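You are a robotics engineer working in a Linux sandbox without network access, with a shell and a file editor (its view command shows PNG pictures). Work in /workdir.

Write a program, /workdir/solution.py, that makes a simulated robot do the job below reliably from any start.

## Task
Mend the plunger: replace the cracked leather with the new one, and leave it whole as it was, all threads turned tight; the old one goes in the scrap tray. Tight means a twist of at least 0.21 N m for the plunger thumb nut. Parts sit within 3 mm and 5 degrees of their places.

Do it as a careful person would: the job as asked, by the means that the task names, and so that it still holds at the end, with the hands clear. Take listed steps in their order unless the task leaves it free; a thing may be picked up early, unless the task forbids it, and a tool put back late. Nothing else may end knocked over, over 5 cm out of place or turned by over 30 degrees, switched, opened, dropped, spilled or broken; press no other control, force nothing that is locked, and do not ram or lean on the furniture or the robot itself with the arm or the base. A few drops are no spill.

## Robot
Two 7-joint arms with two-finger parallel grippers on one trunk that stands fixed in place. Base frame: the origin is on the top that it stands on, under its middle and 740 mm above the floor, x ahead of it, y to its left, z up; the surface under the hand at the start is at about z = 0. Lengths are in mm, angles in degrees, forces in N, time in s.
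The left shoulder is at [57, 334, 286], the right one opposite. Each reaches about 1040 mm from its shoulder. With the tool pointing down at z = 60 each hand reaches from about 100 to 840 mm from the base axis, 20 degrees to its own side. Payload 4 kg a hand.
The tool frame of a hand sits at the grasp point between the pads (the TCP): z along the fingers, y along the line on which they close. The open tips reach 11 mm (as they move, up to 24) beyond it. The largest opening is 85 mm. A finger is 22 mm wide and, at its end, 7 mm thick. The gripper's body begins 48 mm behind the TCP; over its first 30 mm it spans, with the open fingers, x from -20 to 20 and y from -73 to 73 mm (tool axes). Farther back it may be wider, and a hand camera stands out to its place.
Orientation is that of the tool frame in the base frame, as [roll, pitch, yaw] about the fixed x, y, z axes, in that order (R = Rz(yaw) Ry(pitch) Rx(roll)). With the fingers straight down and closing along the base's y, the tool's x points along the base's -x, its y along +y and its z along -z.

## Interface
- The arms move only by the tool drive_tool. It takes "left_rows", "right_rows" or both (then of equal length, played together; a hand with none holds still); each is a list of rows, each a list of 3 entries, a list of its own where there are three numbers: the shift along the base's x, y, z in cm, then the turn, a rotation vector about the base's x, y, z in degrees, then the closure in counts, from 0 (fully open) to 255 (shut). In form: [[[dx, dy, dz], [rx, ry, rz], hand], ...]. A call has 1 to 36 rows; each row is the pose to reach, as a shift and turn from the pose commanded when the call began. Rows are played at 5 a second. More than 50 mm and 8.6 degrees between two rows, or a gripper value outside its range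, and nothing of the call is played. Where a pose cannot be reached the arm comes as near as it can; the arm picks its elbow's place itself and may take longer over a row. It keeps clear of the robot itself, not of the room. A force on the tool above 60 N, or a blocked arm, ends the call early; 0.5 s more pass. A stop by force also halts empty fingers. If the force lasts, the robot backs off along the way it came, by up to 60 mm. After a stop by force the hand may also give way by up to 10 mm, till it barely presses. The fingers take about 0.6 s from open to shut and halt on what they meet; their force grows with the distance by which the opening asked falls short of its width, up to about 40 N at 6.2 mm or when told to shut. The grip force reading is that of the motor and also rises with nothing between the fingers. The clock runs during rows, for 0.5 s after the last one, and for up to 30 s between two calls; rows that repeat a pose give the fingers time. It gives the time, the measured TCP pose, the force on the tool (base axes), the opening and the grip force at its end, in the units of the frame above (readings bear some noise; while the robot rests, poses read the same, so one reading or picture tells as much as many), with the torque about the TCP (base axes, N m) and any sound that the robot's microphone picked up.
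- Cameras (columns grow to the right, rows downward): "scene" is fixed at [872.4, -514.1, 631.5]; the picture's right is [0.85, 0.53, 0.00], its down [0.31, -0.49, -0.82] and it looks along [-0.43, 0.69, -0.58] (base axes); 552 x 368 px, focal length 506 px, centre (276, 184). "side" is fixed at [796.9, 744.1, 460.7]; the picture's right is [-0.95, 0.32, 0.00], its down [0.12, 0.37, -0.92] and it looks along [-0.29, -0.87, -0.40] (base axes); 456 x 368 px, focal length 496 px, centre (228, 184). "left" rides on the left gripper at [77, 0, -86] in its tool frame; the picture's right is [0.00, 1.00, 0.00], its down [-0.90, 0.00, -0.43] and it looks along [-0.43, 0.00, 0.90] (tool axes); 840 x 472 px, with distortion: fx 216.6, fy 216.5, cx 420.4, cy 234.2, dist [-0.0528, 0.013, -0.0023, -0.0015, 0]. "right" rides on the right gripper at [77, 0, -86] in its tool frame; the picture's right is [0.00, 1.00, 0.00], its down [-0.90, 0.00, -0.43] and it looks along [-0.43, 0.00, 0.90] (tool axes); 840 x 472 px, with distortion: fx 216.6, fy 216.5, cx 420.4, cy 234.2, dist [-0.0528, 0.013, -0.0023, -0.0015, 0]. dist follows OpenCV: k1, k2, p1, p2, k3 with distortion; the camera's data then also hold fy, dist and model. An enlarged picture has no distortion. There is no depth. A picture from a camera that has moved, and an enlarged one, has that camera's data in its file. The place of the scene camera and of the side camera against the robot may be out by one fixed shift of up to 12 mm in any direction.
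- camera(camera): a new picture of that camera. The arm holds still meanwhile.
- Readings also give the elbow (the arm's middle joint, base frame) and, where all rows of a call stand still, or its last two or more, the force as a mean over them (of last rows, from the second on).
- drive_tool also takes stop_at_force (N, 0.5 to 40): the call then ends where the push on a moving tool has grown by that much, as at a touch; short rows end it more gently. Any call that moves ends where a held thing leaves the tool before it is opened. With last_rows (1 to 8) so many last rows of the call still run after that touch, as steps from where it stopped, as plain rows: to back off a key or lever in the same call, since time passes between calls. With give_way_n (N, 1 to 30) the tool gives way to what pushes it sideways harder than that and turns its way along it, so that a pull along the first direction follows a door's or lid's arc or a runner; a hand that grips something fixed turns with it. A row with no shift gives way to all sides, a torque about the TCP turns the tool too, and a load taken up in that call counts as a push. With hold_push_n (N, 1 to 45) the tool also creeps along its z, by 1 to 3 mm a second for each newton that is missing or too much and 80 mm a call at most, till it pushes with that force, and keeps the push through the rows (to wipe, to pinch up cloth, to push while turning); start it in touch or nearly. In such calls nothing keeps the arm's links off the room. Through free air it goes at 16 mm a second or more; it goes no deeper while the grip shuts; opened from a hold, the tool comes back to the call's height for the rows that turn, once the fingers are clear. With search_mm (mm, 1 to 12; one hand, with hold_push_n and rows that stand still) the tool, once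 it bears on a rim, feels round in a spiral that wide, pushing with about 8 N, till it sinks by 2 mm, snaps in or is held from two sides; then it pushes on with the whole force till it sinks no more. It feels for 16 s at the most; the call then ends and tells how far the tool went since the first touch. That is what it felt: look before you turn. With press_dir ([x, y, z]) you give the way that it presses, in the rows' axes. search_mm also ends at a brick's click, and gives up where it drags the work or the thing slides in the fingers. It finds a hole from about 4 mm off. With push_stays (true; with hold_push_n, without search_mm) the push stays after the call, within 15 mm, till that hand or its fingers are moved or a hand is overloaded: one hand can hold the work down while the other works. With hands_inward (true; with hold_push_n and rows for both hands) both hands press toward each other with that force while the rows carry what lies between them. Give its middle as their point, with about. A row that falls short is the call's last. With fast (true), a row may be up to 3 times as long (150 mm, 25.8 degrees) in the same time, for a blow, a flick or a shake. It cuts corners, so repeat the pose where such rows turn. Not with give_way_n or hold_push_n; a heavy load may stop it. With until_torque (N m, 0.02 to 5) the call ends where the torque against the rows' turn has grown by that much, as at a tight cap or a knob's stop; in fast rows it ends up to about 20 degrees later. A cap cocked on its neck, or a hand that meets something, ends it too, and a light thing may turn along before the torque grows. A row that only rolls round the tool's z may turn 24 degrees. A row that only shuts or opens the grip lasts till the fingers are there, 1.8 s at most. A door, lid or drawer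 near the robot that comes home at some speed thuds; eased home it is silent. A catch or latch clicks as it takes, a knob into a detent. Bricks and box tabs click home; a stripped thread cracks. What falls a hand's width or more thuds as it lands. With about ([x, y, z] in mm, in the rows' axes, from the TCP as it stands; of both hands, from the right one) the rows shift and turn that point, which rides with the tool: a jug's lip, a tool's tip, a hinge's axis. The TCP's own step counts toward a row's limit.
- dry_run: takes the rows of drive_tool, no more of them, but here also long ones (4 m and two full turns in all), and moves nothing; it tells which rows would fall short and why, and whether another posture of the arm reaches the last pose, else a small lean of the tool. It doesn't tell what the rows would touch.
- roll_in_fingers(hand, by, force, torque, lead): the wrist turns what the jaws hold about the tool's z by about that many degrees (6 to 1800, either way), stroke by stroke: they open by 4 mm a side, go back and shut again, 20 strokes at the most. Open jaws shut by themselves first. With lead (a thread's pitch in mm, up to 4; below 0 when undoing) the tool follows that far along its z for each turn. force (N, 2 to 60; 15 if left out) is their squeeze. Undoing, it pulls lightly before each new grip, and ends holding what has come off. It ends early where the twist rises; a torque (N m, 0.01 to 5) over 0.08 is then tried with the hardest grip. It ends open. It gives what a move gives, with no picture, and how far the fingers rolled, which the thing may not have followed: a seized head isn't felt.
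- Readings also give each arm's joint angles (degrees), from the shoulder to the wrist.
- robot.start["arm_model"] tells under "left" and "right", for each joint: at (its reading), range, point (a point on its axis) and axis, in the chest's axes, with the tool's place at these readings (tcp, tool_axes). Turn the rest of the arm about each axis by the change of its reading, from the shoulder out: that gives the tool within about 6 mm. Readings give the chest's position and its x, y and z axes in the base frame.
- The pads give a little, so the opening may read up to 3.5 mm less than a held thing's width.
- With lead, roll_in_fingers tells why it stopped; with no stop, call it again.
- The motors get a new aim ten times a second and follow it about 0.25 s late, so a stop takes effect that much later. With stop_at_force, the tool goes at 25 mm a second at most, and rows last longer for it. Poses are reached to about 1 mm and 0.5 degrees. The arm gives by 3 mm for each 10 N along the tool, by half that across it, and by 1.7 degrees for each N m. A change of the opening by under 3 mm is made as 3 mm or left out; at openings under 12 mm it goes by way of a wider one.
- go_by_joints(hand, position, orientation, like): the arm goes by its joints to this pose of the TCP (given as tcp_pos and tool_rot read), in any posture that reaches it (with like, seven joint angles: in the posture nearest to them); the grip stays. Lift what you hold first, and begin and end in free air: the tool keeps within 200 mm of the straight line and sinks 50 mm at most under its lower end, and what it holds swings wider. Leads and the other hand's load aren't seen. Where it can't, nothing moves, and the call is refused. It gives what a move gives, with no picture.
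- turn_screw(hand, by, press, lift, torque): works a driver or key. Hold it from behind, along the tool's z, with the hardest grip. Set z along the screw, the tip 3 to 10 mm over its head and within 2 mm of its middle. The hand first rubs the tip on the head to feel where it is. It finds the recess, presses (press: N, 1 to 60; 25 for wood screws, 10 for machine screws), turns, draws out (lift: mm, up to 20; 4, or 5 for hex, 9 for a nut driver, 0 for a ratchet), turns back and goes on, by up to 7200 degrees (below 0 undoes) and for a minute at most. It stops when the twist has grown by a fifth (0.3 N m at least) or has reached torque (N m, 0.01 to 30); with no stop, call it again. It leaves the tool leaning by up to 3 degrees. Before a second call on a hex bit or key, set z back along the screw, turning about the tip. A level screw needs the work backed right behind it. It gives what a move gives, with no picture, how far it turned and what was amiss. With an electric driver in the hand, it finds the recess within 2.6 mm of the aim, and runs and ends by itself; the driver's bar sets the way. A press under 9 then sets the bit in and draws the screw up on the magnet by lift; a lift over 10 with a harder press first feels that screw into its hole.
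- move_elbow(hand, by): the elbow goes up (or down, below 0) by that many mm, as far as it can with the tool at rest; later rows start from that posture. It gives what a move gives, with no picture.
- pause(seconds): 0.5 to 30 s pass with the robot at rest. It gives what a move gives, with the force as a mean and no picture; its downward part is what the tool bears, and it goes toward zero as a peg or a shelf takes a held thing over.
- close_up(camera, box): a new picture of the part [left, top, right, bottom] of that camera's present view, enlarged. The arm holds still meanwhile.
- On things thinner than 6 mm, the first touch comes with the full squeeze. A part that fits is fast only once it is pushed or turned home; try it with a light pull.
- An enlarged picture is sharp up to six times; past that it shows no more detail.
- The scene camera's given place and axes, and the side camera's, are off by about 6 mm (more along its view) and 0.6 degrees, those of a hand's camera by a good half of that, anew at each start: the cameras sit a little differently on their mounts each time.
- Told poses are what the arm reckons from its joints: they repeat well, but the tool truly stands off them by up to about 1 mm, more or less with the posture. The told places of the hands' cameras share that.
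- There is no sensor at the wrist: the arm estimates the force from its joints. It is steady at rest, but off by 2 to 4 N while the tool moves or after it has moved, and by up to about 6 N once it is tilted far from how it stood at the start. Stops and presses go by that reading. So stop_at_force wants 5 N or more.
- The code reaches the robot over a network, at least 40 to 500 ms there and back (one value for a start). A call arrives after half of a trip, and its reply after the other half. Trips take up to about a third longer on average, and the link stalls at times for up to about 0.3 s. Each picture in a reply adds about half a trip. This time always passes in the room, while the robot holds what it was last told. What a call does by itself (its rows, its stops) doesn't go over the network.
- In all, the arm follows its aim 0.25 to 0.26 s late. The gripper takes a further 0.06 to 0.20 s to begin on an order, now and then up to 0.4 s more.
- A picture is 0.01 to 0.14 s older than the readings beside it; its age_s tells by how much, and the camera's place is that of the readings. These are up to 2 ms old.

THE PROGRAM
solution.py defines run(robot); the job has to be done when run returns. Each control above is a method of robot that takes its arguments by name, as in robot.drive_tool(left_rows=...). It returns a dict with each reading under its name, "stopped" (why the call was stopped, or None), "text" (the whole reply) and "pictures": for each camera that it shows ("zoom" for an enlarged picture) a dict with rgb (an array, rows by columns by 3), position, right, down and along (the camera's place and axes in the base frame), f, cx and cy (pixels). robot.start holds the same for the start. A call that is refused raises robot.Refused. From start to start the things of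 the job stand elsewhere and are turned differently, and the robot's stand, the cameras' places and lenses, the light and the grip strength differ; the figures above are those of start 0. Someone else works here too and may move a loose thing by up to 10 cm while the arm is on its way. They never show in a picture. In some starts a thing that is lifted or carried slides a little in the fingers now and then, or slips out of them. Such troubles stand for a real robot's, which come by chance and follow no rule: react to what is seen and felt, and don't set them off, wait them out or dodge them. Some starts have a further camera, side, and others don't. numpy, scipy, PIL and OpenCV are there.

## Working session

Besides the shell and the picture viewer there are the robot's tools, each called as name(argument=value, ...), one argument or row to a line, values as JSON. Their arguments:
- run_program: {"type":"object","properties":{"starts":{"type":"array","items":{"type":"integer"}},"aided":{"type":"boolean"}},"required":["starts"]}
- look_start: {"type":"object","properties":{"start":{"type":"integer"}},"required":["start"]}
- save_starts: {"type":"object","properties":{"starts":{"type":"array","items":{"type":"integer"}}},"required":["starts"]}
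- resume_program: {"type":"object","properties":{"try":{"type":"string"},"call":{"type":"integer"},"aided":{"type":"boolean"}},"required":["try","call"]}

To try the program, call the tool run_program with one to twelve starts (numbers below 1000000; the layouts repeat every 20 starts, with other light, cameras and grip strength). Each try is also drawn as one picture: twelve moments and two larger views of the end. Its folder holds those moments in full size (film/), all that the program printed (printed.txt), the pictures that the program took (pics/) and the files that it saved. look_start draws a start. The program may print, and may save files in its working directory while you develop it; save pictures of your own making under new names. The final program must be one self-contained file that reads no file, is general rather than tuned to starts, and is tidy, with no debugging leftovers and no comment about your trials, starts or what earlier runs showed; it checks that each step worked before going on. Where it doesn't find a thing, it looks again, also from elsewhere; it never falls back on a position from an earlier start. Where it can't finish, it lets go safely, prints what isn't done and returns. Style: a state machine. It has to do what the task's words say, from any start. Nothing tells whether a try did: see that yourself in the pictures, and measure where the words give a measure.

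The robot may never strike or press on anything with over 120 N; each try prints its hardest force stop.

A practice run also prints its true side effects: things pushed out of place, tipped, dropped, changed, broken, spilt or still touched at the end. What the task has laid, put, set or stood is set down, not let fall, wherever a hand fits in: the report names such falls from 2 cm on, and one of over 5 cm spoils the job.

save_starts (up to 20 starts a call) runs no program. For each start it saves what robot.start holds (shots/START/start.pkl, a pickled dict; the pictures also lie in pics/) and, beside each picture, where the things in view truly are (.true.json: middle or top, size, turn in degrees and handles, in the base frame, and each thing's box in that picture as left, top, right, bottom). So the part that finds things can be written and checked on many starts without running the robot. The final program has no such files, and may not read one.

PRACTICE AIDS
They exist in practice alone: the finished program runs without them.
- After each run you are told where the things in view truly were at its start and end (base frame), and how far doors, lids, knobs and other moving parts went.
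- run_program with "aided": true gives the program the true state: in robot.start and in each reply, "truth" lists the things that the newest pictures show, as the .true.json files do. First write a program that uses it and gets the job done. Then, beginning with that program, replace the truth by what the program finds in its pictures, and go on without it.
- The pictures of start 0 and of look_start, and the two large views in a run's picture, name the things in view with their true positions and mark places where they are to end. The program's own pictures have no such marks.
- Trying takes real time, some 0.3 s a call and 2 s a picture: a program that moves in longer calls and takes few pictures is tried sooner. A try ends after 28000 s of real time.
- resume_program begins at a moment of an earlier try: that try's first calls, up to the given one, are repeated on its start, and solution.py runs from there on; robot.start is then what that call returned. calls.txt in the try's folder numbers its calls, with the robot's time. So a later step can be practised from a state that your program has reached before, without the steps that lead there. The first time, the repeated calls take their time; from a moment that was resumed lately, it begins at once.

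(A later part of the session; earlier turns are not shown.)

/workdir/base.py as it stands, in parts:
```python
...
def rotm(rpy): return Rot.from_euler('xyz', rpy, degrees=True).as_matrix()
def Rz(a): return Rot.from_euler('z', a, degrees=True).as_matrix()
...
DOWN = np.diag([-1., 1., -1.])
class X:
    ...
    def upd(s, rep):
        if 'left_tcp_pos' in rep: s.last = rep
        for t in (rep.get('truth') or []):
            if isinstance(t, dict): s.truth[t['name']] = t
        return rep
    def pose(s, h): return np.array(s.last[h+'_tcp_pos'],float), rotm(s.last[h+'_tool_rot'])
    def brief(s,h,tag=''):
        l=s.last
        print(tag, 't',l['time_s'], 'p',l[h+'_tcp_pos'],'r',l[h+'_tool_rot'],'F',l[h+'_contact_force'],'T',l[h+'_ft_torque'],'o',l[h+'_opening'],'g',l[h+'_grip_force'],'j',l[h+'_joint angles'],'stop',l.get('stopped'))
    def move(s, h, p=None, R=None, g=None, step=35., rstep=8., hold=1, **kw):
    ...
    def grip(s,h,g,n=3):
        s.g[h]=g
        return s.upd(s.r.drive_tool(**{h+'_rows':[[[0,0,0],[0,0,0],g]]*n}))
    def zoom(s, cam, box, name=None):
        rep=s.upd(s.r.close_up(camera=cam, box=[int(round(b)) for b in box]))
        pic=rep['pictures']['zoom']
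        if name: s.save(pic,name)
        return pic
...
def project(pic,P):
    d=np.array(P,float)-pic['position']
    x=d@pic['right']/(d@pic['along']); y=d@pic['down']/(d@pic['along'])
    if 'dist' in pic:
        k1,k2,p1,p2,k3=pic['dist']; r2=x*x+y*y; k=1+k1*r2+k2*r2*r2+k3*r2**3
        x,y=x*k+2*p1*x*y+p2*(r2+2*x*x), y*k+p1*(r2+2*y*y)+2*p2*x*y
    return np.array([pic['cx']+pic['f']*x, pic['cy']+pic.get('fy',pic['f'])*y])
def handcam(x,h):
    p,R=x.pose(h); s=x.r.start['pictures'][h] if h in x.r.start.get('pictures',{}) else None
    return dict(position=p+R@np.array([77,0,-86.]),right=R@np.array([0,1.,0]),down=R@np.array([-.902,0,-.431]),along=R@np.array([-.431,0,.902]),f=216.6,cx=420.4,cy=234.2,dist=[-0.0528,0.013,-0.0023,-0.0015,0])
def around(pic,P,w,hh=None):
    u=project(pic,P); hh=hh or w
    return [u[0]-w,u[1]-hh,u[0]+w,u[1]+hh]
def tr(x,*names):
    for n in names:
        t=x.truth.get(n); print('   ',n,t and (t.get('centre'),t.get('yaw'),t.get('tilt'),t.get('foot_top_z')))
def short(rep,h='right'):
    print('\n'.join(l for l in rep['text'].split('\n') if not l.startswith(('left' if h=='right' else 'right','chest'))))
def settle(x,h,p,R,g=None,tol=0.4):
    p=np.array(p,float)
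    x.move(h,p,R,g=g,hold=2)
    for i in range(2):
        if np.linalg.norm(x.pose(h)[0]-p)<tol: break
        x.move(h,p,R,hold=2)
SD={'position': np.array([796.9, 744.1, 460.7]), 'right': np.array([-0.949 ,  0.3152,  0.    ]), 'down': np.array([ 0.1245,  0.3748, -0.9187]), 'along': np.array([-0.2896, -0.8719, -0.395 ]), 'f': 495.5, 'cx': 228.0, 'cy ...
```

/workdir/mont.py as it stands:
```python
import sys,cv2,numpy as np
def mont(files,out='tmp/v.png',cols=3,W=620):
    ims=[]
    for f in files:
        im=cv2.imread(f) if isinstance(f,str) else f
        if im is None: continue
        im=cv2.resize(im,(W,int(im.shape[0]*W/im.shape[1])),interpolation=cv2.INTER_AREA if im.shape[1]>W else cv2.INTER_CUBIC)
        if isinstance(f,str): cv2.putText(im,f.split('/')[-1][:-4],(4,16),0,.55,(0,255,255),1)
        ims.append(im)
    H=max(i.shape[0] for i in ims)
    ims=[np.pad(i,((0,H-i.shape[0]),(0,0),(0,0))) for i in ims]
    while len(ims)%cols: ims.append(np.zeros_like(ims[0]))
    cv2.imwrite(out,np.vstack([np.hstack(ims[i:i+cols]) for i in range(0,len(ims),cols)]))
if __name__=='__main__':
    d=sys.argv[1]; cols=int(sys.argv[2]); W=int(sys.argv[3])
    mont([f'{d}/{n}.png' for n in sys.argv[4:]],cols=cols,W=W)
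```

resume_program(
  try="runs/003_start0",
  call=17,
  aided=true,
)

```text
start 0: the program ran to its end; ended at 264 s after 33 calls; force stops 1, the hardest at 79 N; side effects: none; picture: runs/004_start0/film.png
truly, at the start (base frame, mm): plunger body middle [547.0, 37.0, 53.0], turned 47.0 degrees; new leather middle [517.0, -135.0, 18.0], turned -40.0 degrees; iron spreader middle [543.0, 32.0, 74.0], turned 47.0 degrees; plunger thumb nut middle [543.0, 32.0, 94.0], turned 47.0 degrees; cracked leather middle [543.0, 32.0, 66.0], turned 47.0 degrees; scrap top [485.0, 225.0, 13.0], turned 92.0 degrees; plunger leaflet middle [234.0, -28.0, 133.0], turned 93.0 degrees; scrap tray middle [485.0, 225.0, 23.0], turned 92.0 degrees; plunger work board middle [522.0, 61.0, 5.0], turned 92.0 degrees
truly, at the end (base frame, mm): plunger body middle [589.0, -76.0, 53.0], turned 51.0 degrees; new leather middle [516.0, -141.0, 18.0], turned -46.0 degrees; iron spreader middle [585.0, -81.0, 75.0], turned 51.0 degrees; plunger thumb nut middle [585.0, -81.0, 103.0], turned -135.0 degrees; cracked leather middle [586.0, -81.0, 66.0], turned 51.0 degrees; scrap top [486.0, 224.0, 13.0], turned 93.0 degrees; plunger work board middle [523.0, 61.0, 5.0], turned 93.0 degrees; scrap tray middle [486.0, 224.0, 23.0], turned 93.0 degrees; plunger leaflet middle [234.0, -28.0, 133.0], turned 93.0 degrees
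ded pose now lies on the row's line, as far along as the tool got
time_s: 239.4
right_tcp_pos: [584.7, -77.3, 97.0]
right_tool_rot: [-179.8, -1.0, 90.1]
right_contact_force: [-4.0, -1.5, -1.7]
right_ft_torque: [0.1, -0.15, -0.16]
right_opening: 29.6
right_grip_force: 38.0
right_joint angles: [16.3, 49.3, -17.3, 72.8, 14.0, 59.7, 55.3]
right_elbow: [367.1, -246.0, 562.1]
right joints allow a turn about the tool's z of: [270.0, -140.0]
stops so far: 3, the hardest at 79 N
stopped in row 3 (right hand): the force on the tool changed by as much as was asked; the commanded pose now lies on the row's line, as far along as the tool got
opened t 241.7 p [584.7, -77.3, 97.0] r [-179.8, -1.0, 90.1] F [-0.6, -1.3, 2.3] T [0.37, -0.06, 0.15] o 48.9 g 0.0 j [16.3, 49.3, -17.3, 72.8, 13.9, 59.7, 55.3] stop None
    plunger thumb nut ([585.0, -81.0, 103.0], -135.0, 0, [96.0, 110.0])
    plunger body ([589.0, -76.0, 53.0], 51.0, 0, [9.0, 98.0])
at spreader t 253.1 p [543.0, 31.9, 100.4] r [179.9, -0.1, 90.0] F [0.2, -0.7, 1.8] T [0.29, 0.14, 0.12] o 42.1 g 0.0 j [29.0, 51.6, -16.4, 66.7, 14.3, 63.5, 44.2] stop None
grip spreader t 254.9 p [543.0, 31.9, 101.6] r [179.9, -0.1, 90.0] F [1.1, -0.6, 2.9] T [0.18, 0.15, 0.23] o 14.8 g 0.1 j [29.0, 51.6, -16.4, 66.6, 14.3, 63.6, 44.2] stop None
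pull t 256.2 p [542.8, 31.7, 102.6] r [-179.7, 0.2, 90.0] F [-0.9, -0.3, 2.4] T [0.01, -0.22, -0.01] o 14.8 g 0.1 j [29.0, 51.8, -16.4, 65.8, 14.2, 64.6, 44.4] stop None
pull t 257.9 p [543.5, 32.6, 107.9] r [179.8, -0.1, 90.0] F [-1.1, -0.3, 0.2] T [0.16, -0.15, -0.04] o 14.8 g 0.2 j [29.1, 51.2, -16.5, 66.0, 14.2, 64.5, 44.3] stop None
pull t 259.1 p [542.6, 32.1, 110.1] r [179.9, -0.1, 90.0] F [-1.4, -0.1, 1.6] T [0.1, -0.15, -0.11] o 14.8 g 0.2 j [29.0, 51.0, -16.5, 66.1, 14.2, 64.6, 44.3] stop None
pull t 260.4 p [542.8, 32.4, 113.4] r [-179.7, 0.2, 90.0] F [-0.2, -0.1, 0.8] T [0.05, -0.12, 0.06] o 14.8 g 0.1 j [29.1, 51.1, -16.6, 65.1, 14.0, 65.9, 44.5] stop None
pull t 261.7 p [543.1, 31.2, 114.8] r [179.8, -0.1, 90.0] F [0.0, 0.5, 3.1] T [0.05, -0.11, -0.13] o 14.8 g 0.0 j [28.9, 50.6, -16.6, 65.9, 14.1, 65.2, 44.4] stop None
pull t 263.7 p [543.1, 31.7, 156.2] r [179.8, -0.1, 90.0] F [0.1, 0.0, -0.5] T [-0.01, 0.16, -0.07] o 14.8 g 0.1 j [29.0, 48.3, -17.1, 62.6, 13.5, 70.7, 45.0] stop None
    iron spreader ([585.0, -81.0, 75.0], 51.0, 0, [62.0, 88.0])
    cracked leather ([586.0, -81.0, 66.0], 51.0, 0, [58.0, 75.0])
    plunger body ([589.0, -76.0, 53.0], 51.0, 0, [9.0, 98.0])
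```

```bash
cd /workdir && head -c 3500 runs/004_start0/printed.txt; cat runs/004_start0/calls.txt; python3 mont.py runs/004_start0 2 620 s0 h0 s1 h1
```

```text
time_s: 226.2
right_tcp_pos: [543.1, 31.4, 120.4]
right_tool_rot: [179.5, -0.8, -139.3]
right_contact_force: [-0.7, -0.1, 1.8]
right_mean force: [-0.97, -0.28, 1.69]
right_ft_torque: [0.16, -0.08, -0.01]
right_opening: 45.5
right_grip_force: 0.0
right_joint angles: [17.7, 57.4, -45.2, 63.2, 37.8, 73.9, 161.9]
right_elbow: [397.9, -230.0, 515.9]
fingers rolled: -670.0
strokes: 5
    plunger thumb nut ([543.0, 32.0, 103.0], -5.0, 0, [96.0, 110.0])
    plunger body ([547.0, 36.0, 53.0], 47.0, 0, [9.0, 98.0])
lifted t 230.9 p [538.3, 28.3, 121.6] r [-178.3, 1.0, 90.3] F [-0.5, 0.7, -16.3] T [0.13, 0.0, 0.11] o 30.4 g 32.2 j [29.0, 51.0, -16.7, 63.7, 13.5, 69.0, 45.2] stop None
    plunger thumb nut ([538.0, 27.0, 104.0], -133.0, 1, [97.0, 111.0])
    plunger body ([542.0, 31.0, 54.0], 40.0, 1, [9.0, 100.0])
above t 238.2 p [584.6, -77.4, 96.9] r [-179.7, -0.8, 90.2] F [-6.9, -3.0, 0.1] T [0.16, -0.3, -0.1] o 29.6 g 33.4 j [16.4, 49.4, -17.2, 72.6, 14.0, 60.0, 55.2] stop stopped in row 4 (right hand): the force on the tool passed its limit at 79 N (the readings are from after the stop); the commanded pose is now the measured one
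down t 239.4 p [584.7, -77.3, 97.0] r [-179.8, -1.0, 90.1] F [-4.0, -1.5, -1.7] T [0.1, -0.15, -0.16] o 29.6 g 38.0 j [16.3, 49.3, -17.3, 72.8, 14.0, 59.7, 55.3] stop stopped in row 3 (right hand): the force on the tool changed by as much as was asked; the commanded pose now lies on the row's line, as far along as the tool got
time_s: 239.4
right_tcp_pos: [584.7, -77.3, 97.0]
right_tool_rot: [-179.8, -1.0, 90.1]
right_contact_force: [-4.0, -1.5, -1.7]
right_ft_torque: [0.1, -0.15, -0.16]
right_opening: 29.6
right_grip_force: 38.0
right_joint angles: [16.3, 49.3, -17.3, 72.8, 14.0, 59.7, 55.3]
right_elbow: [367.1, -246.0, 562.1]
right joints allow a turn about the tool's z of: [270.0, -140.0]
stops so far: 3, the hardest at 79 N
stopped in row 3 (right hand): the force on the tool changed by as much as was asked; the commanded pose now lies on the row's line, as far along as the tool got
opened t 241.7 p [584.7, -77.3, 97.0] r [-179.8, -1.0, 90.1] F [-0.6, -1.3, 2.3] T [0.37, -0.06, 0.15] o 48.9 g 0.0 j [16.3, 49.3, -17.3, 72.8, 13.9, 59.7, 55.3] stop None
    plunger thumb nut ([585.0, -81.0, 103.0], -135.0, 0, [96.0, 110.0])
    plunger body ([589.0, -76.0, 53.0], 51.0, 0, [9.0, 98.0])
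at spreader t 253.1 p [543.0, 31.9, 100.4] r [179.9, -0.1, 90.0] F [0.2, -0.7, 1.8] T [0.29, 0.14, 0.12] o 42.1 g 0.0 j [29.0, 51.6, -16.4, 66.7, 14.3, 63.5, 44.2] stop None
grip spreader t 254.9 p [543.0, 31.9, 101.6] r [179.9, -0.1, 90.0] F [1.1, -0.6, 2.9] T [0.18, 0.15, 0.23] o 14.8 g 0.1 j [29.0, 51.6, -16.4, 66.6, 14.3, 63.6, 44.2] stop None
pull t 256.2 p [542.8, 31.7, 102.6] r [-179.7, 0.2, 90.0] F [-0.9, -0.3, 2.4] T [0.01, -0.22, -0.01] o 14.8 g 0.1 j [29.0, 51.8, -16.4, 65.8, 14.2, 64.6, 44.4] stop None
pull t 257.9 p [543.5, 32.6, 107.9] r [179.8, -0.1, 90.0] F [-1.1, -0.3, 0.2] T [0.16, -0.15, -0.04] o 14.8 g 0.2 j [29.1, 51.2, -16.5, 66.0, 14.2, 64.5, 44.3] stop None
pull t 259.1 p [542.6, 32.1, 110.1] r [179.9, -0.1, 90.0] F [-1.4, -0.1, 1.6] T [0.1, -0.15, -0.11] o 14.8 g 0.2 j [29.0, 51.0, -16.5, 66.1, 14.2, 64.6, 44.3] stop None
pull t 260.4 p [542.8, 32.4, 113.4] r [-179.7, 0.2, 90.0] F [-0.2, -0.1, 0.8] T [0.05, -0.12, 0.06] o 14.8 g 0.1 j [29.1, 51.1, -16.6, 65.1, 14.0, 65.9, 44.5] stop None
pull t 261.7 p [543.1, 31.2, 114.8] r [179.8, -0.1, 90.0] F [0.0, 0.5, 3.1] T [0.05, -0.11, -0.13] o 14.8 g 0.0 j [28.9, 50.1 3.4 s drive_tool
2 4.7 s drive_tool
3 5.9 s drive_tool
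4 7.2 s drive_tool
5 8.6 s drive_tool
6 9.9 s drive_tool
7 11.1 s drive_tool
8 12.4 s drive_tool
9 12.5 s close_up
10 12.7 s close_up
11 14.8 s drive_tool
12 14.9 s close_up
13 15.2 s close_up
14 89.5 s roll_in_fingers
15 89.7 s close_up
16 164.4 s roll_in_fingers
17 164.5 s close_up
18 226.2 s roll_in_fingers
19 226.3 s close_up
20 226.5 s close_up
21 230.9 s drive_tool
22 231.1 s close_up
23 231.3 s close_up
24 233.7 s drive_tool
25 235.0 s drive_tool
26 236.8 s drive_tool
27 238.2 s drive_tool
28 239.4 s drive_tool
29 241.7 s drive_tool
30 242.8 s drive_tool
31 242.9 s close_up
32 244.2 s drive_tool
33 246.1 s drive_tool
34 247.3 s drive_tool
35 248.6 s drive_tool
36 248.8 s close_up
37 249.0 s close_up
38 250.6 s drive_tool
39 251.8 s drive_tool
40 253.1 s drive_tool
41 253.2 s close_up
42 254.9 s drive_tool
43 256.2 s drive_tool
44 257.9 s drive_tool
45 259.1 s drive_tool
46 260.4 s drive_tool
47 261.7 s drive_tool
48 263.7 s drive_tool
49 263.8 s close_up
50 264.0 s close_up
```

View /workdir/tmp/v.png

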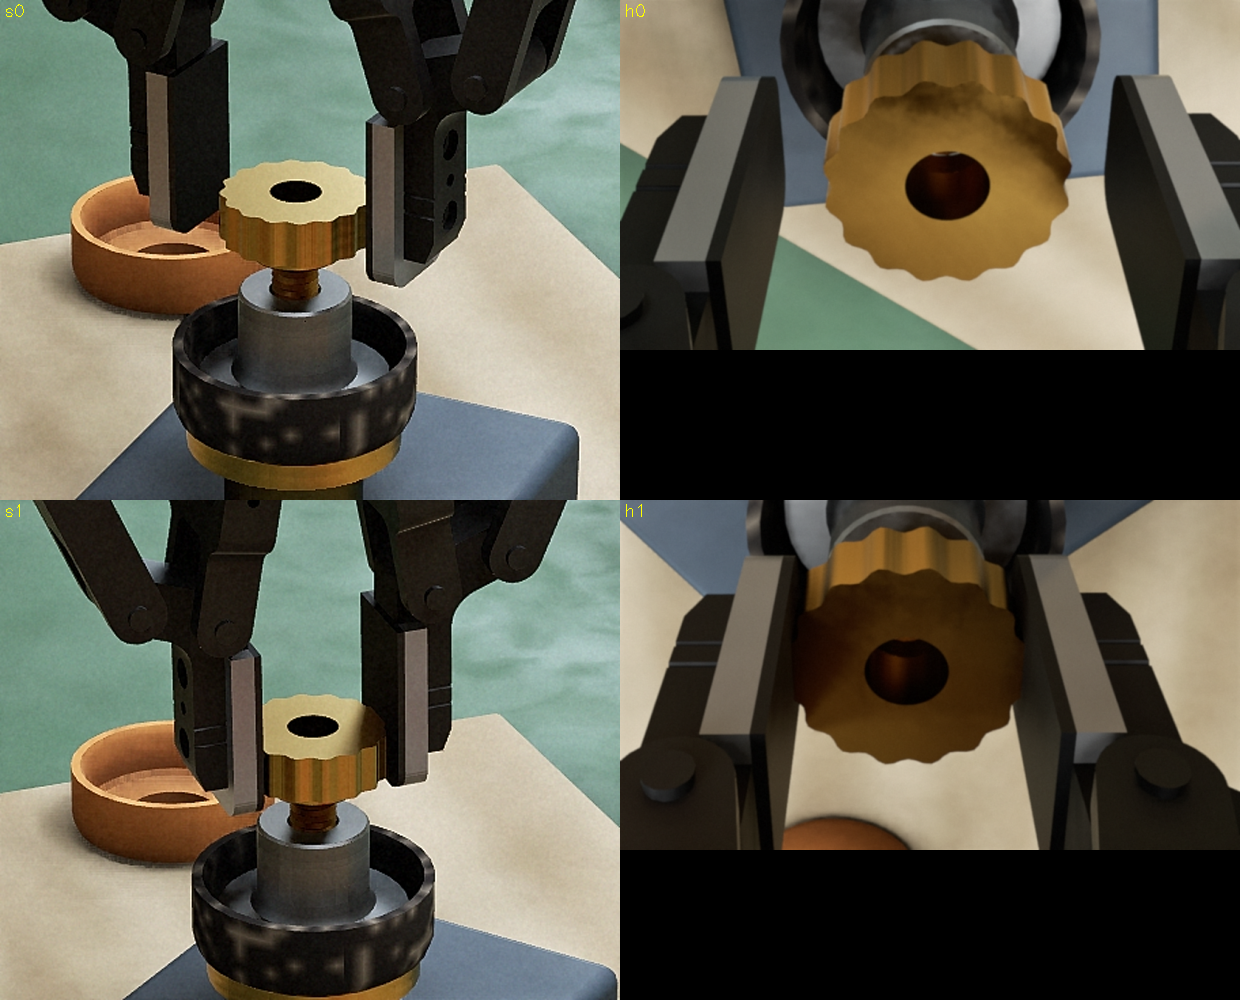

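```bash
cd /workdir && cat > e4.py <<'EOF'
def run(robot):
    x=X(robot); h='right'; sd=SD
    for i in range(3):
        rep=x.upd(robot.roll_in_fingers(hand=h,by=-720,force=20,lead=-1.5)); short(rep); print({k:v for k,v in rep.items() if not k.startswith(('left','right','chest','truth','text','pictures'))})
        x.zoom('side',around(sd,[543,32,90],38,30),'s%d'%i); tr(x,'plunger thumb nut','plunger body')
        x.zoom(h,around(handcam(x,h),[543,32,105],70,40),'h%d'%i)
        if x.last['right_opening']<36: break
EOF
cat base.py e4.py > solution.py
```

```text
(no output)
```

resume_program(
  try="runs/004_start0",
  call=20,
  aided=true,
)

```text
start 0: the program ran to its end; ended at 311 s after 3 calls; force stops 0; side effects: pl nut is still touched; picture: runs/005_start0/film.png
truly, at the start (base frame, mm): plunger body middle [547.0, 37.0, 53.0], turned 47.0 degrees; new leather middle [517.0, -135.0, 18.0], turned -40.0 degrees; iron spreader middle [543.0, 32.0, 74.0], turned 47.0 degrees; plunger thumb nut middle [543.0, 32.0, 94.0], turned 47.0 degrees; cracked leather middle [543.0, 32.0, 66.0], turned 47.0 degrees; scrap top [485.0, 225.0, 13.0], turned 92.0 degrees; plunger leaflet middle [234.0, -28.0, 133.0], turned 93.0 degrees; scrap tray middle [485.0, 225.0, 23.0], turned 92.0 degrees; plunger work board middle [522.0, 61.0, 5.0], turned 92.0 degrees
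truly, at the end (base frame, mm): plunger body middle [548.0, 36.0, 53.0], turned 47.0 degrees; new leather middle [517.0, -135.0, 18.0], turned -40.0 degrees; iron spreader middle [543.0, 31.0, 75.0], turned 48.0 degrees; plunger thumb nut middle [543.0, 31.0, 111.0], turned -179.0 degrees; cracked leather middle [543.0, 31.0, 67.0], turned 48.0 degrees; scrap top [485.0, 225.0, 13.0], turned 92.0 degrees; plunger work board middle [522.0, 61.0, 5.0], turned 92.0 degrees; scrap tray middle [485.0, 225.0, 23.0], turned 92.0 degrees; plunger leaflet middle [234.0, -28.0, 133.0], turned 93.0 degrees
time_s: 310.3
right_tcp_pos: [543.5, 30.8, 128.0]
right_tool_rot: [-179.1, -0.7, 94.7]
right_contact_force: [-0.3, -1.8, 0.4]
right_ft_torque: [0.33, -0.06, 0.04]
right_opening: 31.2
right_grip_force: 39.6
right_joint angles: [27.7, 50.5, -18.3, 63.9, 14.0, 68.0, 49.7]
right_elbow: [348.9, -185.0, 554.9]
fingers rolled: -469.0
strokes: 8
stopped: it has come off its thread and is still held
{'stopped': 'it has come off its thread and is still held', 'time_s': 310.3, 'fingers rolled': -469.0, 'strokes': 8}
    plunger thumb nut ([543.0, 31.0, 111.0], -179.0, 1, [103.0, 118.0])
    plunger body ([548.0, 36.0, 53.0], 47.0, 0, [9.0, 98.0])
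```

View /workdir/runs/004_start0/film.png

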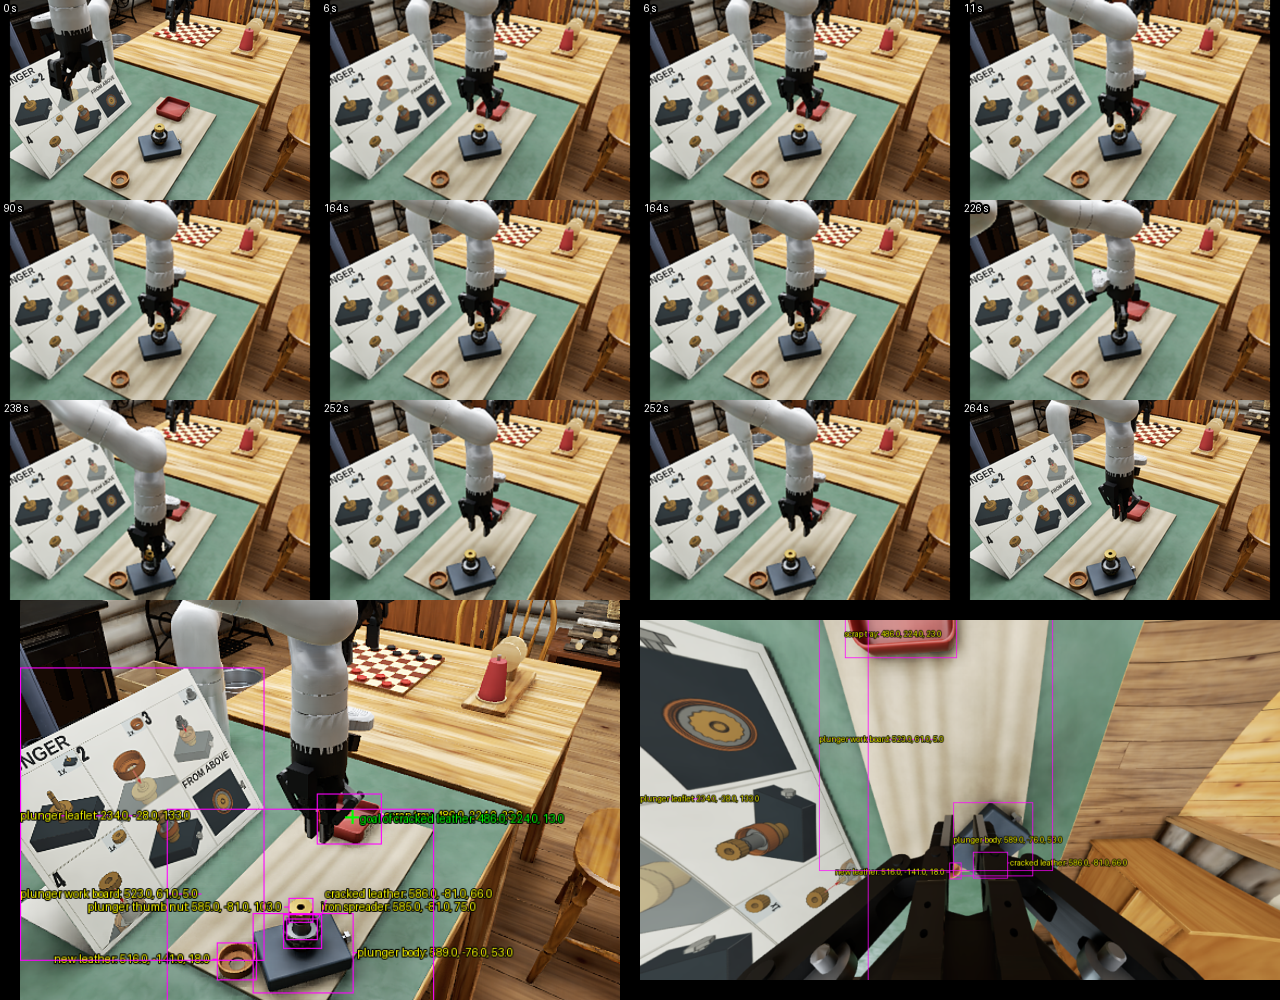

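```bash
cd /workdir && cat runs/005_start0/calls.txt | tail -4; cat > e3.py <<'EOF'
def run(robot):
    x=X(robot); h='right'; sd=SD
    R=Rz(-90)@DOWN
    x.g[h]=190
    p,R0=x.pose(h)
    x.move(h,p+[0,0,10],R0,step=3); x.brief(h,'lifted')
    x.move(h,p+[0,0,30],R,step=8); x.brief(h,'lifted')
    x.zoom('side',around(sd,[543,32,100],38,30),'s1'); tr(x,'plunger thumb nut','plunger body')
    x.zoom(h,around(handcam(x,h),[543,32,135],70,40),'h1')
    settle(x,h,[590,-80,150],R)
    x.move(h,[590,-80,42],R); x.brief(h,'above')
    x.move(h,[590,-80,28],R,stop_at_force=6,step=3); x.brief(h,'down'); short(x.last)
    x.grip(h,110); x.brief(h,'opened')
    x.move(h,[590,-80,80],R)
    x.zoom(h,around(handcam(x,h),[590,-80,20],70,40),'h2'); tr(x,'plunger thumb nut','plunger body')
    x.move(h,[590,-80,150],R)
    settle(x,h,[543.3,31.3,150],R,g=130)
    x.zoom(h,around(handcam(x,h),[543,32,85],70,40),'h3')
    x.zoom('side',around(sd,[543,32,90],38,30),'s3')
    settle(x,h,[543.3,31.3,101],R); x.brief(h,'at spreader')
    x.zoom(h,around(handcam(x,h),[543,32,85],70,40),'h4')
    x.grip(h,210); x.brief(h,'grip spreader')
    for k in range(5):
        x.move(h,[543.3,31.3,101+3*(k+1)],R,step=2); x.brief(h,'pull')
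    x.move(h,[543.3,31.3,155],R,step=8); x.brief(h,'pull')
    x.zoom('side',around(sd,[543,32,100],48,40),'s5'); tr(x,'iron spreader','cracked leather','plunger body')
    x.zoom(h,around(handcam(x,h),[543,32,125],70,40),'h5')
EOF
cat base.py e3.py > solution.py
```

```text
20 226.5 s close_up
21 310.3 s roll_in_fingers
22 310.5 s close_up
23 310.7 s close_up
```

resume_program(
  try="runs/005_start0",
  call=23,
  aided=true,
)

```text
start 0: the program ran to its end; ended at 340 s after 26 calls; force stops 0; side effects: pl spreader is still touched; picture: runs/006_start0/film.png
truly, at the start (base frame, mm): plunger body middle [547.0, 37.0, 53.0], turned 47.0 degrees; new leather middle [517.0, -135.0, 18.0], turned -40.0 degrees; iron spreader middle [543.0, 32.0, 74.0], turned 47.0 degrees; plunger thumb nut middle [543.0, 32.0, 94.0], turned 47.0 degrees; cracked leather middle [543.0, 32.0, 66.0], turned 47.0 degrees; scrap top [485.0, 225.0, 13.0], turned 92.0 degrees; plunger leaflet middle [234.0, -28.0, 133.0], turned 93.0 degrees; scrap tray middle [485.0, 225.0, 23.0], turned 92.0 degrees; plunger work board middle [522.0, 61.0, 5.0], turned 92.0 degrees
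truly, at the end (base frame, mm): plunger body middle [548.0, 36.0, 53.0], turned 47.0 degrees; new leather middle [517.0, -135.0, 18.0], turned -40.0 degrees; iron spreader middle [543.0, 32.0, 128.0], turned 48.0 degrees; plunger thumb nut middle [590.0, -79.0, 16.0], turned 176.0 degrees; cracked leather middle [543.0, 32.0, 120.0], turned 48.0 degrees; scrap top [485.0, 225.0, 13.0], turned 92.0 degrees; plunger work board middle [522.0, 61.0, 5.0], turned 92.0 degrees; scrap tray middle [485.0, 225.0, 23.0], turned 92.0 degrees; plunger leaflet middle [234.0, -28.0, 133.0], turned 93.0 degrees
nged by as much as was asked; the commanded pose now lies on the row's line, as far along as the tool got
time_s: 321.0
right_tcp_pos: [590.2, -79.7, 33.5]
right_tool_rot: [179.7, 0.2, 90.2]
right_contact_force: [-0.4, -1.2, 1.5]
right_ft_torque: [0.12, -0.1, -0.02]
right_opening: 31.2
right_grip_force: 39.8
right_joint angles: [17.4, 54.7, -15.4, 74.2, 16.1, 53.0, 53.9]
right_elbow: [388.1, -232.9, 530.0]
right joints allow a turn about the tool's z of: [280.0, -140.0]
stopped in row 6 (right hand): the force on the tool changed by as much as was asked; the commanded pose now lies on the row's line, as far along as the tool got
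opened t 322.4 p [590.2, -79.7, 33.5] r [179.7, 0.2, 90.2] F [-0.1, -0.7, 1.3] T [0.1, -0.11, -0.04] o 48.1 g 0.1 j [17.4, 54.7, -15.4, 74.2, 16.1, 53.0, 53.9] stop None
    plunger thumb nut ([590.0, -79.0, 16.0], 176.0, 0, [9.0, 23.0])
    plunger body ([548.0, 36.0, 53.0], 47.0, 0, [9.0, 98.0])
at spreader t 329.1 p [543.4, 31.2, 101.1] r [179.8, 0.0, 89.8] F [-0.5, -1.2, 1.3] T [0.11, -0.05, -0.12] o 42.1 g 0.0 j [29.0, 51.6, -16.5, 66.7, 14.6, 63.5, 43.8] stop None
grip spreader t 330.9 p [543.5, 31.3, 101.2] r [179.8, 0.0, 89.8] F [-0.5, -1.6, 1.3] T [0.16, -0.06, -0.12] o 23.9 g 32.4 j [29.0, 51.6, -16.5, 66.7, 14.6, 63.5, 43.8] stop None
pull t 332.2 p [543.0, 31.1, 103.6] r [-179.8, 0.2, 89.8] F [0.4, -0.6, -0.7] T [0.03, 0.15, 0.08] o 23.9 g 32.5 j [29.0, 51.7, -16.6, 65.9, 14.4, 64.7, 44.0] stop None
pull t 333.5 p [543.5, 31.5, 106.8] r [179.8, 0.0, 90.3] F [0.0, 0.0, 0.4] T [-0.09, 0.04, 0.05] o 23.9 g 32.0 j [28.9, 51.3, -16.7, 66.2, 14.6, 64.3, 44.4] stop None
pull t 334.7 p [543.6, 31.6, 110.2] r [179.8, 0.0, 89.8] F [-0.2, -1.3, 1.8] T [0.07, -0.14, 0.12] o 23.9 g 32.8 j [28.9, 51.0, -16.6, 66.0, 14.4, 64.7, 44.0] stop None
pull t 336.0 p [542.4, 31.2, 113.1] r [-179.8, -0.1, 90.1] F [-0.8, -1.5, 0.4] T [0.37, -0.2, -0.1] o 23.9 g 32.8 j [28.7, 50.9, -16.9, 65.7, 14.2, 65.4, 44.5] stop None
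pull t 337.3 p [544.1, 30.9, 116.1] r [-179.8, -0.1, 90.1] F [1.2, -0.9, 0.1] T [0.22, 0.18, -0.13] o 23.9 g 31.5 j [28.6, 50.9, -17.0, 65.2, 14.1, 65.9, 44.7] stop None
pull t 339.1 p [543.0, 32.0, 154.9] r [179.9, 0.3, 89.7] F [-0.3, 1.8, -0.2] T [-0.32, 0.11, 0.04] o 23.9 g 32.2 j [29.2, 48.5, -17.1, 62.4, 13.8, 71.0, 44.4] stop None
    iron spreader ([543.0, 32.0, 128.0], 48.0, 0, [115.0, 141.0])
    cracked leather ([543.0, 32.0, 120.0], 48.0, 0, [111.0, 129.0])
    plunger body ([548.0, 36.0, 53.0], 47.0, 0, [9.0, 98.0])
```

```bash
cd /workdir; d=$(ls -d runs/* | tail -1); head -c 2500 $d/printed.txt | cut -c1-220; python3 mont.py $d 3 620 s1 h1 h2 h3 s3 h4 s5 h5
```

```text
lifted t 312.4 p [543.4, 30.4, 137.9] r [-179.1, -0.6, 94.7] F [0.8, -1.0, 0.9] T [0.09, 0.18, -0.12] o 31.2 g 39.8 j [27.7, 49.9, -18.4, 63.3, 13.8, 69.3, 49.9] stop None
lifted t 313.9 p [543.8, 31.5, 158.2] r [179.9, -0.2, 90.4] F [-1.1, 0.1, 2.3] T [-0.06, -0.05, -0.04] o 31.2 g 39.6 j [28.8, 48.2, -17.2, 62.4, 13.3, 71.0, 45.6] stop None
    plunger thumb nut ([544.0, 32.0, 141.0], 176.0, 1, [134.0, 148.0])
    plunger body ([548.0, 36.0, 53.0], 47.0, 0, [9.0, 98.0])
above t 319.1 p [589.8, -79.7, 41.5] r [180.0, -0.3, 89.7] F [-0.8, 0.9, 1.4] T [-0.12, -0.13, 0.0] o 31.2 g 39.8 j [17.0, 54.1, -15.8, 74.0, 15.6, 53.9, 54.0] stop None
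down t 321.0 p [590.2, -79.7, 33.5] r [179.7, 0.2, 90.2] F [-0.4, -1.2, 1.5] T [0.12, -0.1, -0.02] o 31.2 g 39.8 j [17.4, 54.7, -15.4, 74.2, 16.1, 53.0, 53.9] stop stopped in row 6 (right hand): the force on the tool cha
time_s: 321.0
right_tcp_pos: [590.2, -79.7, 33.5]
right_tool_rot: [179.7, 0.2, 90.2]
right_contact_force: [-0.4, -1.2, 1.5]
right_ft_torque: [0.12, -0.1, -0.02]
right_opening: 31.2
right_grip_force: 39.8
right_joint angles: [17.4, 54.7, -15.4, 74.2, 16.1, 53.0, 53.9]
right_elbow: [388.1, -232.9, 530.0]
right joints allow a turn about the tool's z of: [280.0, -140.0]
stopped in row 6 (right hand): the force on the tool changed by as much as was asked; the commanded pose now lies on the row's line, as far along as the tool got
opened t 322.4 p [590.2, -79.7, 33.5] r [179.7, 0.2, 90.2] F [-0.1, -0.7, 1.3] T [0.1, -0.11, -0.04] o 48.1 g 0.1 j [17.4, 54.7, -15.4, 74.2, 16.1, 53.0, 53.9] stop None
    plunger thumb nut ([590.0, -79.0, 16.0], 176.0, 0, [9.0, 23.0])
    plunger body ([548.0, 36.0, 53.0], 47.0, 0, [9.0, 98.0])
at spreader t 329.1 p [543.4, 31.2, 101.1] r [179.8, 0.0, 89.8] F [-0.5, -1.2, 1.3] T [0.11, -0.05, -0.12] o 42.1 g 0.0 j [29.0, 51.6, -16.5, 66.7, 14.6, 63.5, 43.8] stop None
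grip spreader t 330.9 p [543.5, 31.3, 101.2] r [179.8, 0.0, 89.8] F [-0.5, -1.6, 1.3] T [0.16, -0.06, -0.12] o 23.9 g 32.4 j [29.0, 51.6, -16.5, 66.7, 14.6, 63.5, 43.8] stop None
pull t 332.2 p [543.0, 31.1, 103.6] r [-179.8, 0.2, 89.8] F [0.4, -0.6, -0.7] T [0.03, 0.15, 0.08] o 23.9 g 32.5 j [29.0, 51.7, -16.6, 65.9, 14.4, 64.7, 44.0] stop None
pull t 333.5 p [543.5, 31.5, 106.8] r [179.8, 0.0, 90.3] F [0.0, 0.0, 0.4] T [-0.09, 0.04, 0.05] o 23.9 g 32.0 j [28.9, 51.3, -16.7, 66.2, 14.6, 64.3, 44.4] stop None
pull t
```

View /workdir/tmp/v.png

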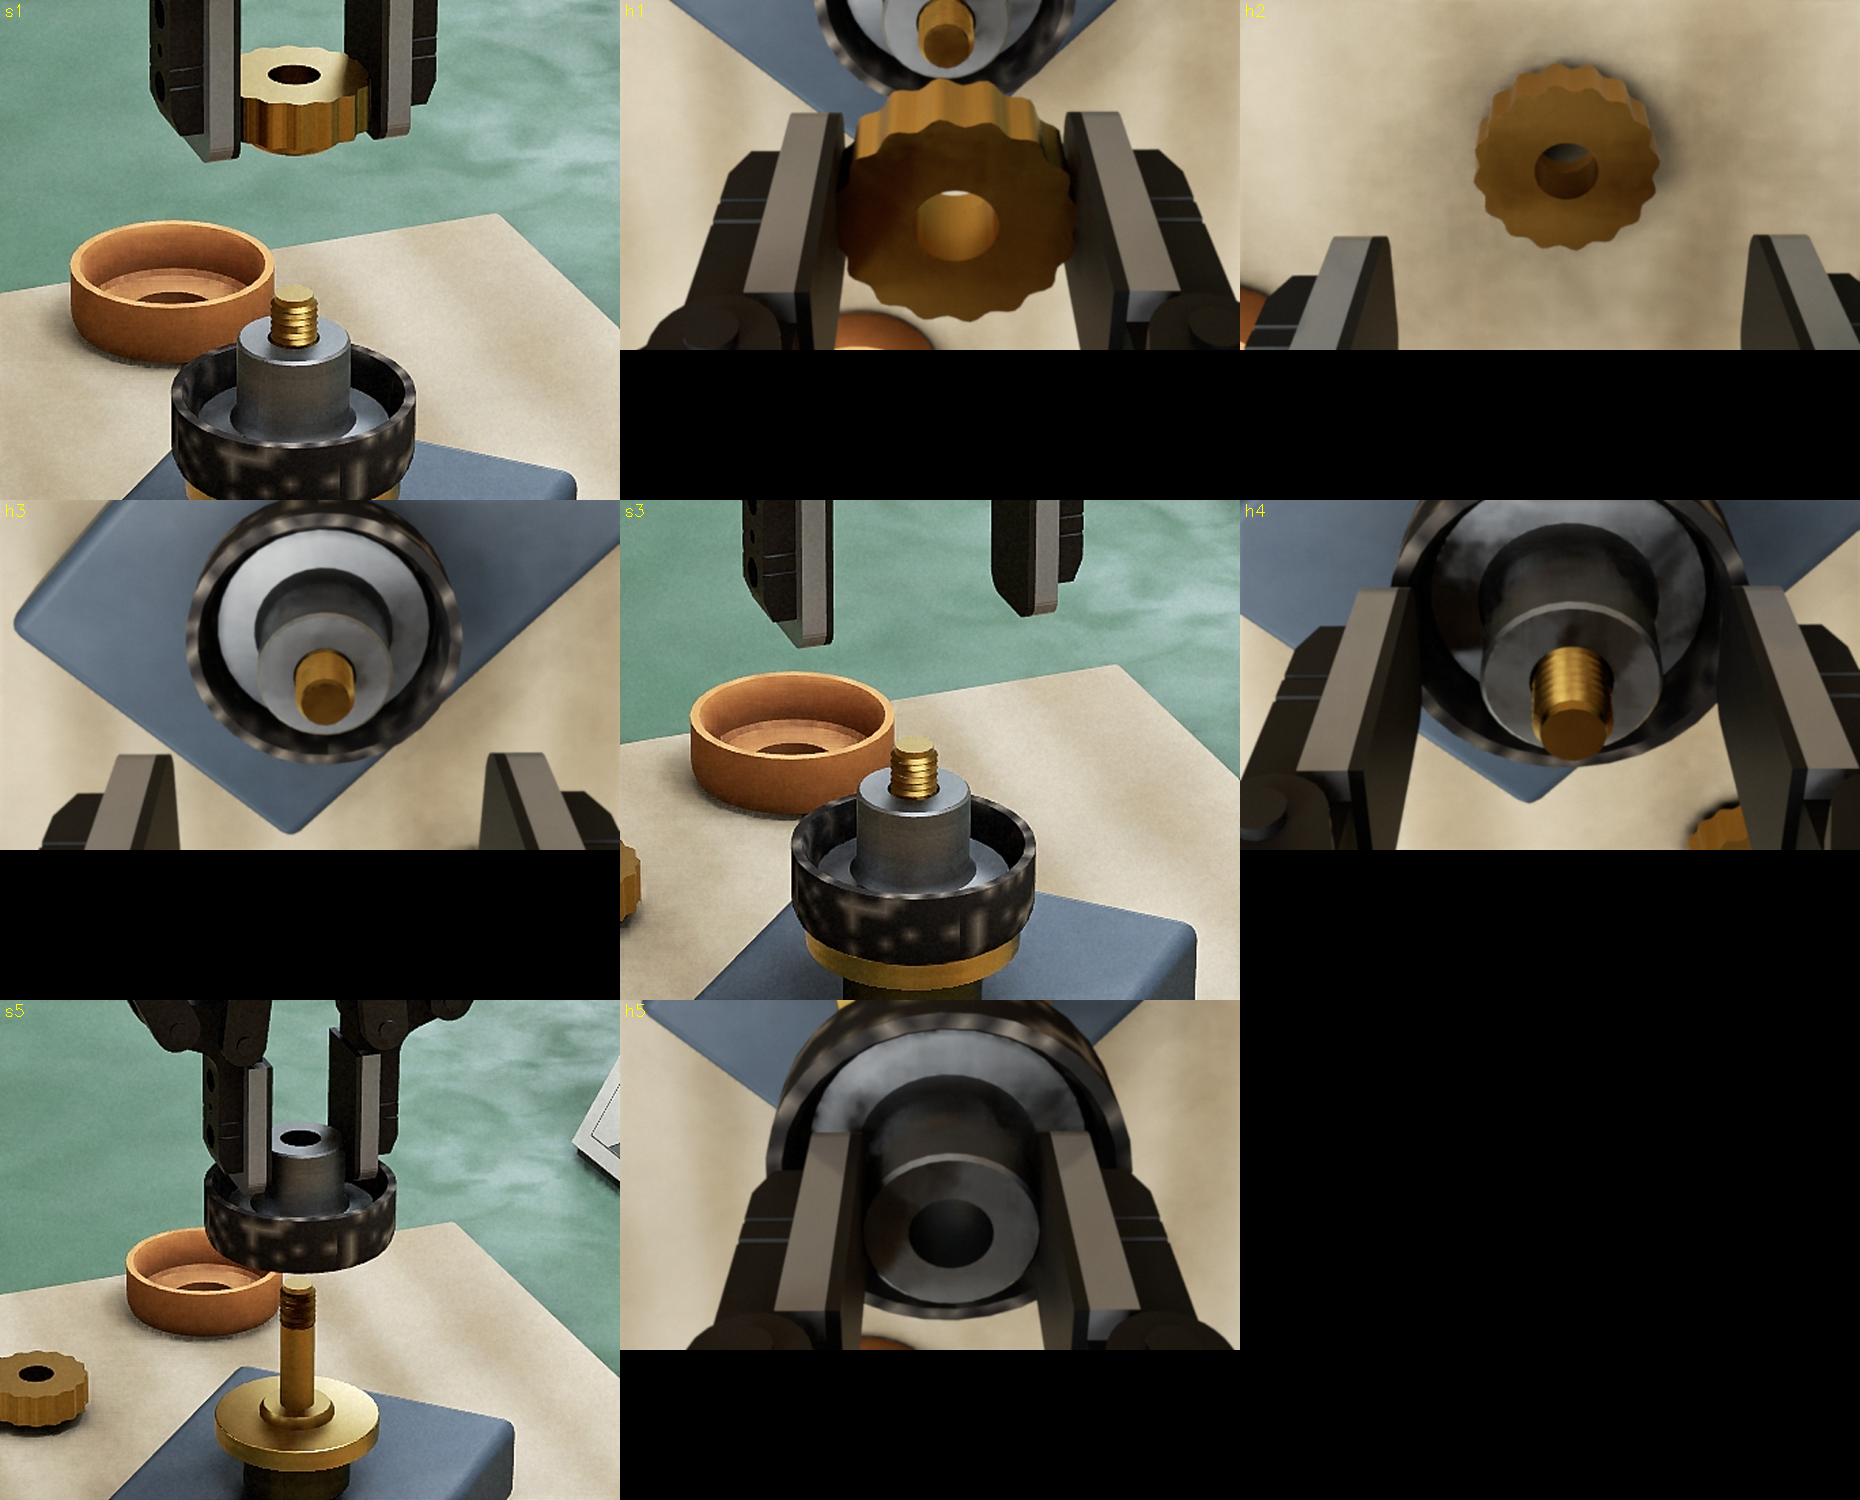

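```bash
cd /workdir && sed -n 36,49p runs/006_start0/calls.txt | tr '\n' ';'; cat > e5.py <<'EOF'
def run(robot):
    x=X(robot); h='right'; sd=SD
    x.move(h,[560,-20,200],Rz(-18)@DOWN,g=100)
    x.zoom('side',[130,0,330,200],'v0'); x.brief(h)
    x.move(h,[560,-20,130],Rz(-18)@DOWN,g=100)
    x.zoom('side',[80,0,400,258],'v1'); x.brief(h)
    x.move(h,[560,-20,130],Rz(-108)@DOWN,g=100)
    x.zoom('side',[80,0,400,258],'v2'); x.brief(h)
    x.move(h,[560,-20,130],Rz(-198)@DOWN,g=0)
    x.zoom('side',[80,0,400,258],'v3'); x.brief(h)
    print(robot.dry_run(left_rows=[[[0,0,0],[0,0,90],0],[[0,0,0],[0,0,179],0],[[70,0,0],[0,0,179],0]]))
EOF
cat base.py e5.py > solution.py
```

```text
36 327.2 s drive_tool;37 327.3 s close_up;38 327.6 s close_up;39 329.1 s drive_tool;40 329.2 s close_up;41 330.9 s drive_tool;42 332.2 s drive_tool;43 333.5 s drive_tool;44 334.7 s drive_tool;45 336.0 s drive_tool;46 337.3 s drive_tool;47 339.1 s drive_tool;48 339.3 s close_up;49 339.5 s close_up;
```

run_program(
  starts=[0],
)

```text
start 0: the program ran to its end; ended at 11 s after 9 calls; force stops 0; side effects: none; picture: runs/007_start0/film.png
truly, at the start (base frame, mm): plunger body middle [547.0, 37.0, 53.0], turned 47.0 degrees; new leather middle [517.0, -135.0, 18.0], turned -40.0 degrees; iron spreader middle [543.0, 32.0, 74.0], turned 47.0 degrees; plunger thumb nut middle [543.0, 32.0, 94.0], turned 47.0 degrees; cracked leather middle [543.0, 32.0, 66.0], turned 47.0 degrees; scrap top [485.0, 225.0, 13.0], turned 92.0 degrees; plunger leaflet middle [234.0, -28.0, 133.0], turned 93.0 degrees; scrap tray middle [485.0, 225.0, 23.0], turned 92.0 degrees; plunger work board middle [522.0, 61.0, 5.0], turned 92.0 degrees
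truly, at the end (base frame, mm): plunger body middle [547.0, 37.0, 53.0], turned 47.0 degrees; new leather middle [517.0, -135.0, 18.0], turned -40.0 degrees; iron spreader middle [543.0, 32.0, 74.0], turned 47.0 degrees; plunger thumb nut middle [543.0, 32.0, 94.0], turned 47.0 degrees; cracked leather middle [543.0, 32.0, 66.0], turned 47.0 degrees; scrap top [485.0, 225.0, 13.0], turned 92.0 degrees; plunger work board middle [522.0, 61.0, 5.0], turned 92.0 degrees; scrap tray middle [485.0, 225.0, 23.0], turned 92.0 degrees; plunger leaflet middle [234.0, -28.0, 133.0], turned 93.0 degrees
 t 2.0 p [559.7, -19.5, 199.7] r [-179.8, 0.2, 161.9] F [0.0, -1.8, 1.5] T [0.3, 0.01, 0.09] o 52.5 g 0.1 j [19.5, 45.7, -27.2, 62.2, 19.9, 76.3, 117.7] stop None
 t 3.5 p [560.5, -20.3, 130.6] r [179.7, -0.2, 161.9] F [-1.2, -1.1, 2.0] T [0.04, -0.11, -0.1] o 52.5 g 0.1 j [18.8, 49.4, -26.5, 68.5, 21.3, 66.6, 116.4] stop None
 t 6.9 p [560.4, -20.2, 130.0] r [-180.0, -0.2, 72.2] F [-0.8, -1.4, 0.3] T [0.19, 0.01, 0.08] o 52.5 g 0.1 j [28.8, 46.6, -5.4, 69.2, 4.2, 64.2, 37.9] stop None
 t 10.4 p [559.9, -19.8, 130.0] r [-179.8, 0.1, -17.9] F [-0.6, -1.4, 0.4] T [0.12, -0.11, -0.08] o 85.3 g 0.0 j [40.2, 46.9, 17.3, 69.8, -14.0, 65.3, -40.1] stop None
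{'stopped': None, 'text': 'left hand would fall short: row 3 (row 3: joint 4, 6 at its end (1 is at the shoulder); short by 471.0 mm and 0.0 degrees; no clear posture reaches the last pose from here)', 'left hand would fall short': 'row 3 (row 3: joint 4, 6 at its end (1 is at the shoulder); short by 471.0 mm and 0.0 degrees; no clear posture reaches the last pose from here)', 'pictures': {}}
```

```bash
cd /workdir; d=$(ls -d runs/* | tail -1); cat > ov.py <<'EOF'
import sys,pickle,cv2,numpy as np
from base import *
from mont import mont
d=sys.argv[1]; ims=[]
for n,ax in (('v1',0),('v2',1),('v3',0)):
    D=pickle.load(open(f'{d}/{n}.pkl','rb')); pic=D['pic']; p=np.array(D['last']['right_tcp_pos']); R=rotm(D['last']['right_tool_rot'])
    # rectify onto the tool plane
    S=2.2; us=np.arange(-140,140,1/S); zs=np.arange(-260,40,1/S)
    U,Z=np.meshgrid(us,zs); P=p+U[...,None]*R[:,ax]+Z[...,None]*R[:,2]
    dd=P-pic['position']; w=dd@pic['along']; mx=pic['cx']+pic['f']*(dd@pic['right'])/w; my=pic['cy']+pic['f']*(dd@pic['down'])/w
    im=cv2.remap(pic['rgb'][:,:,::-1].copy(),mx.astype('f4'),my.astype('f4'),cv2.INTER_CUBIC)
    im=(255*(im/255.)**0.55).astype('u1')
    for u in range(-140,140,20): cv2.line(im,(int((u+140)*S),0),(int((u+140)*S),2000),(0,0,255) if u==0 else (0,200,200),1); cv2.putText(im,str(u),(int((u+140)*S),12),0,.4,(255,0,0),1)
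    for z in range(-260,40,20): cv2.line(im,(0,int((z+260)*S)),(2000,int((z+260)*S)),(0,0,255) if z==0 else (0,200,200),1); cv2.putText(im,str(z),(0,int((z+260)*S)),0,.4,(255,0,0),1)
    ims.append(im)
mont(ims,cols=3,W=ims[0].shape[1])
EOF
python3 ov.py $d
```

```text
(no output)
```

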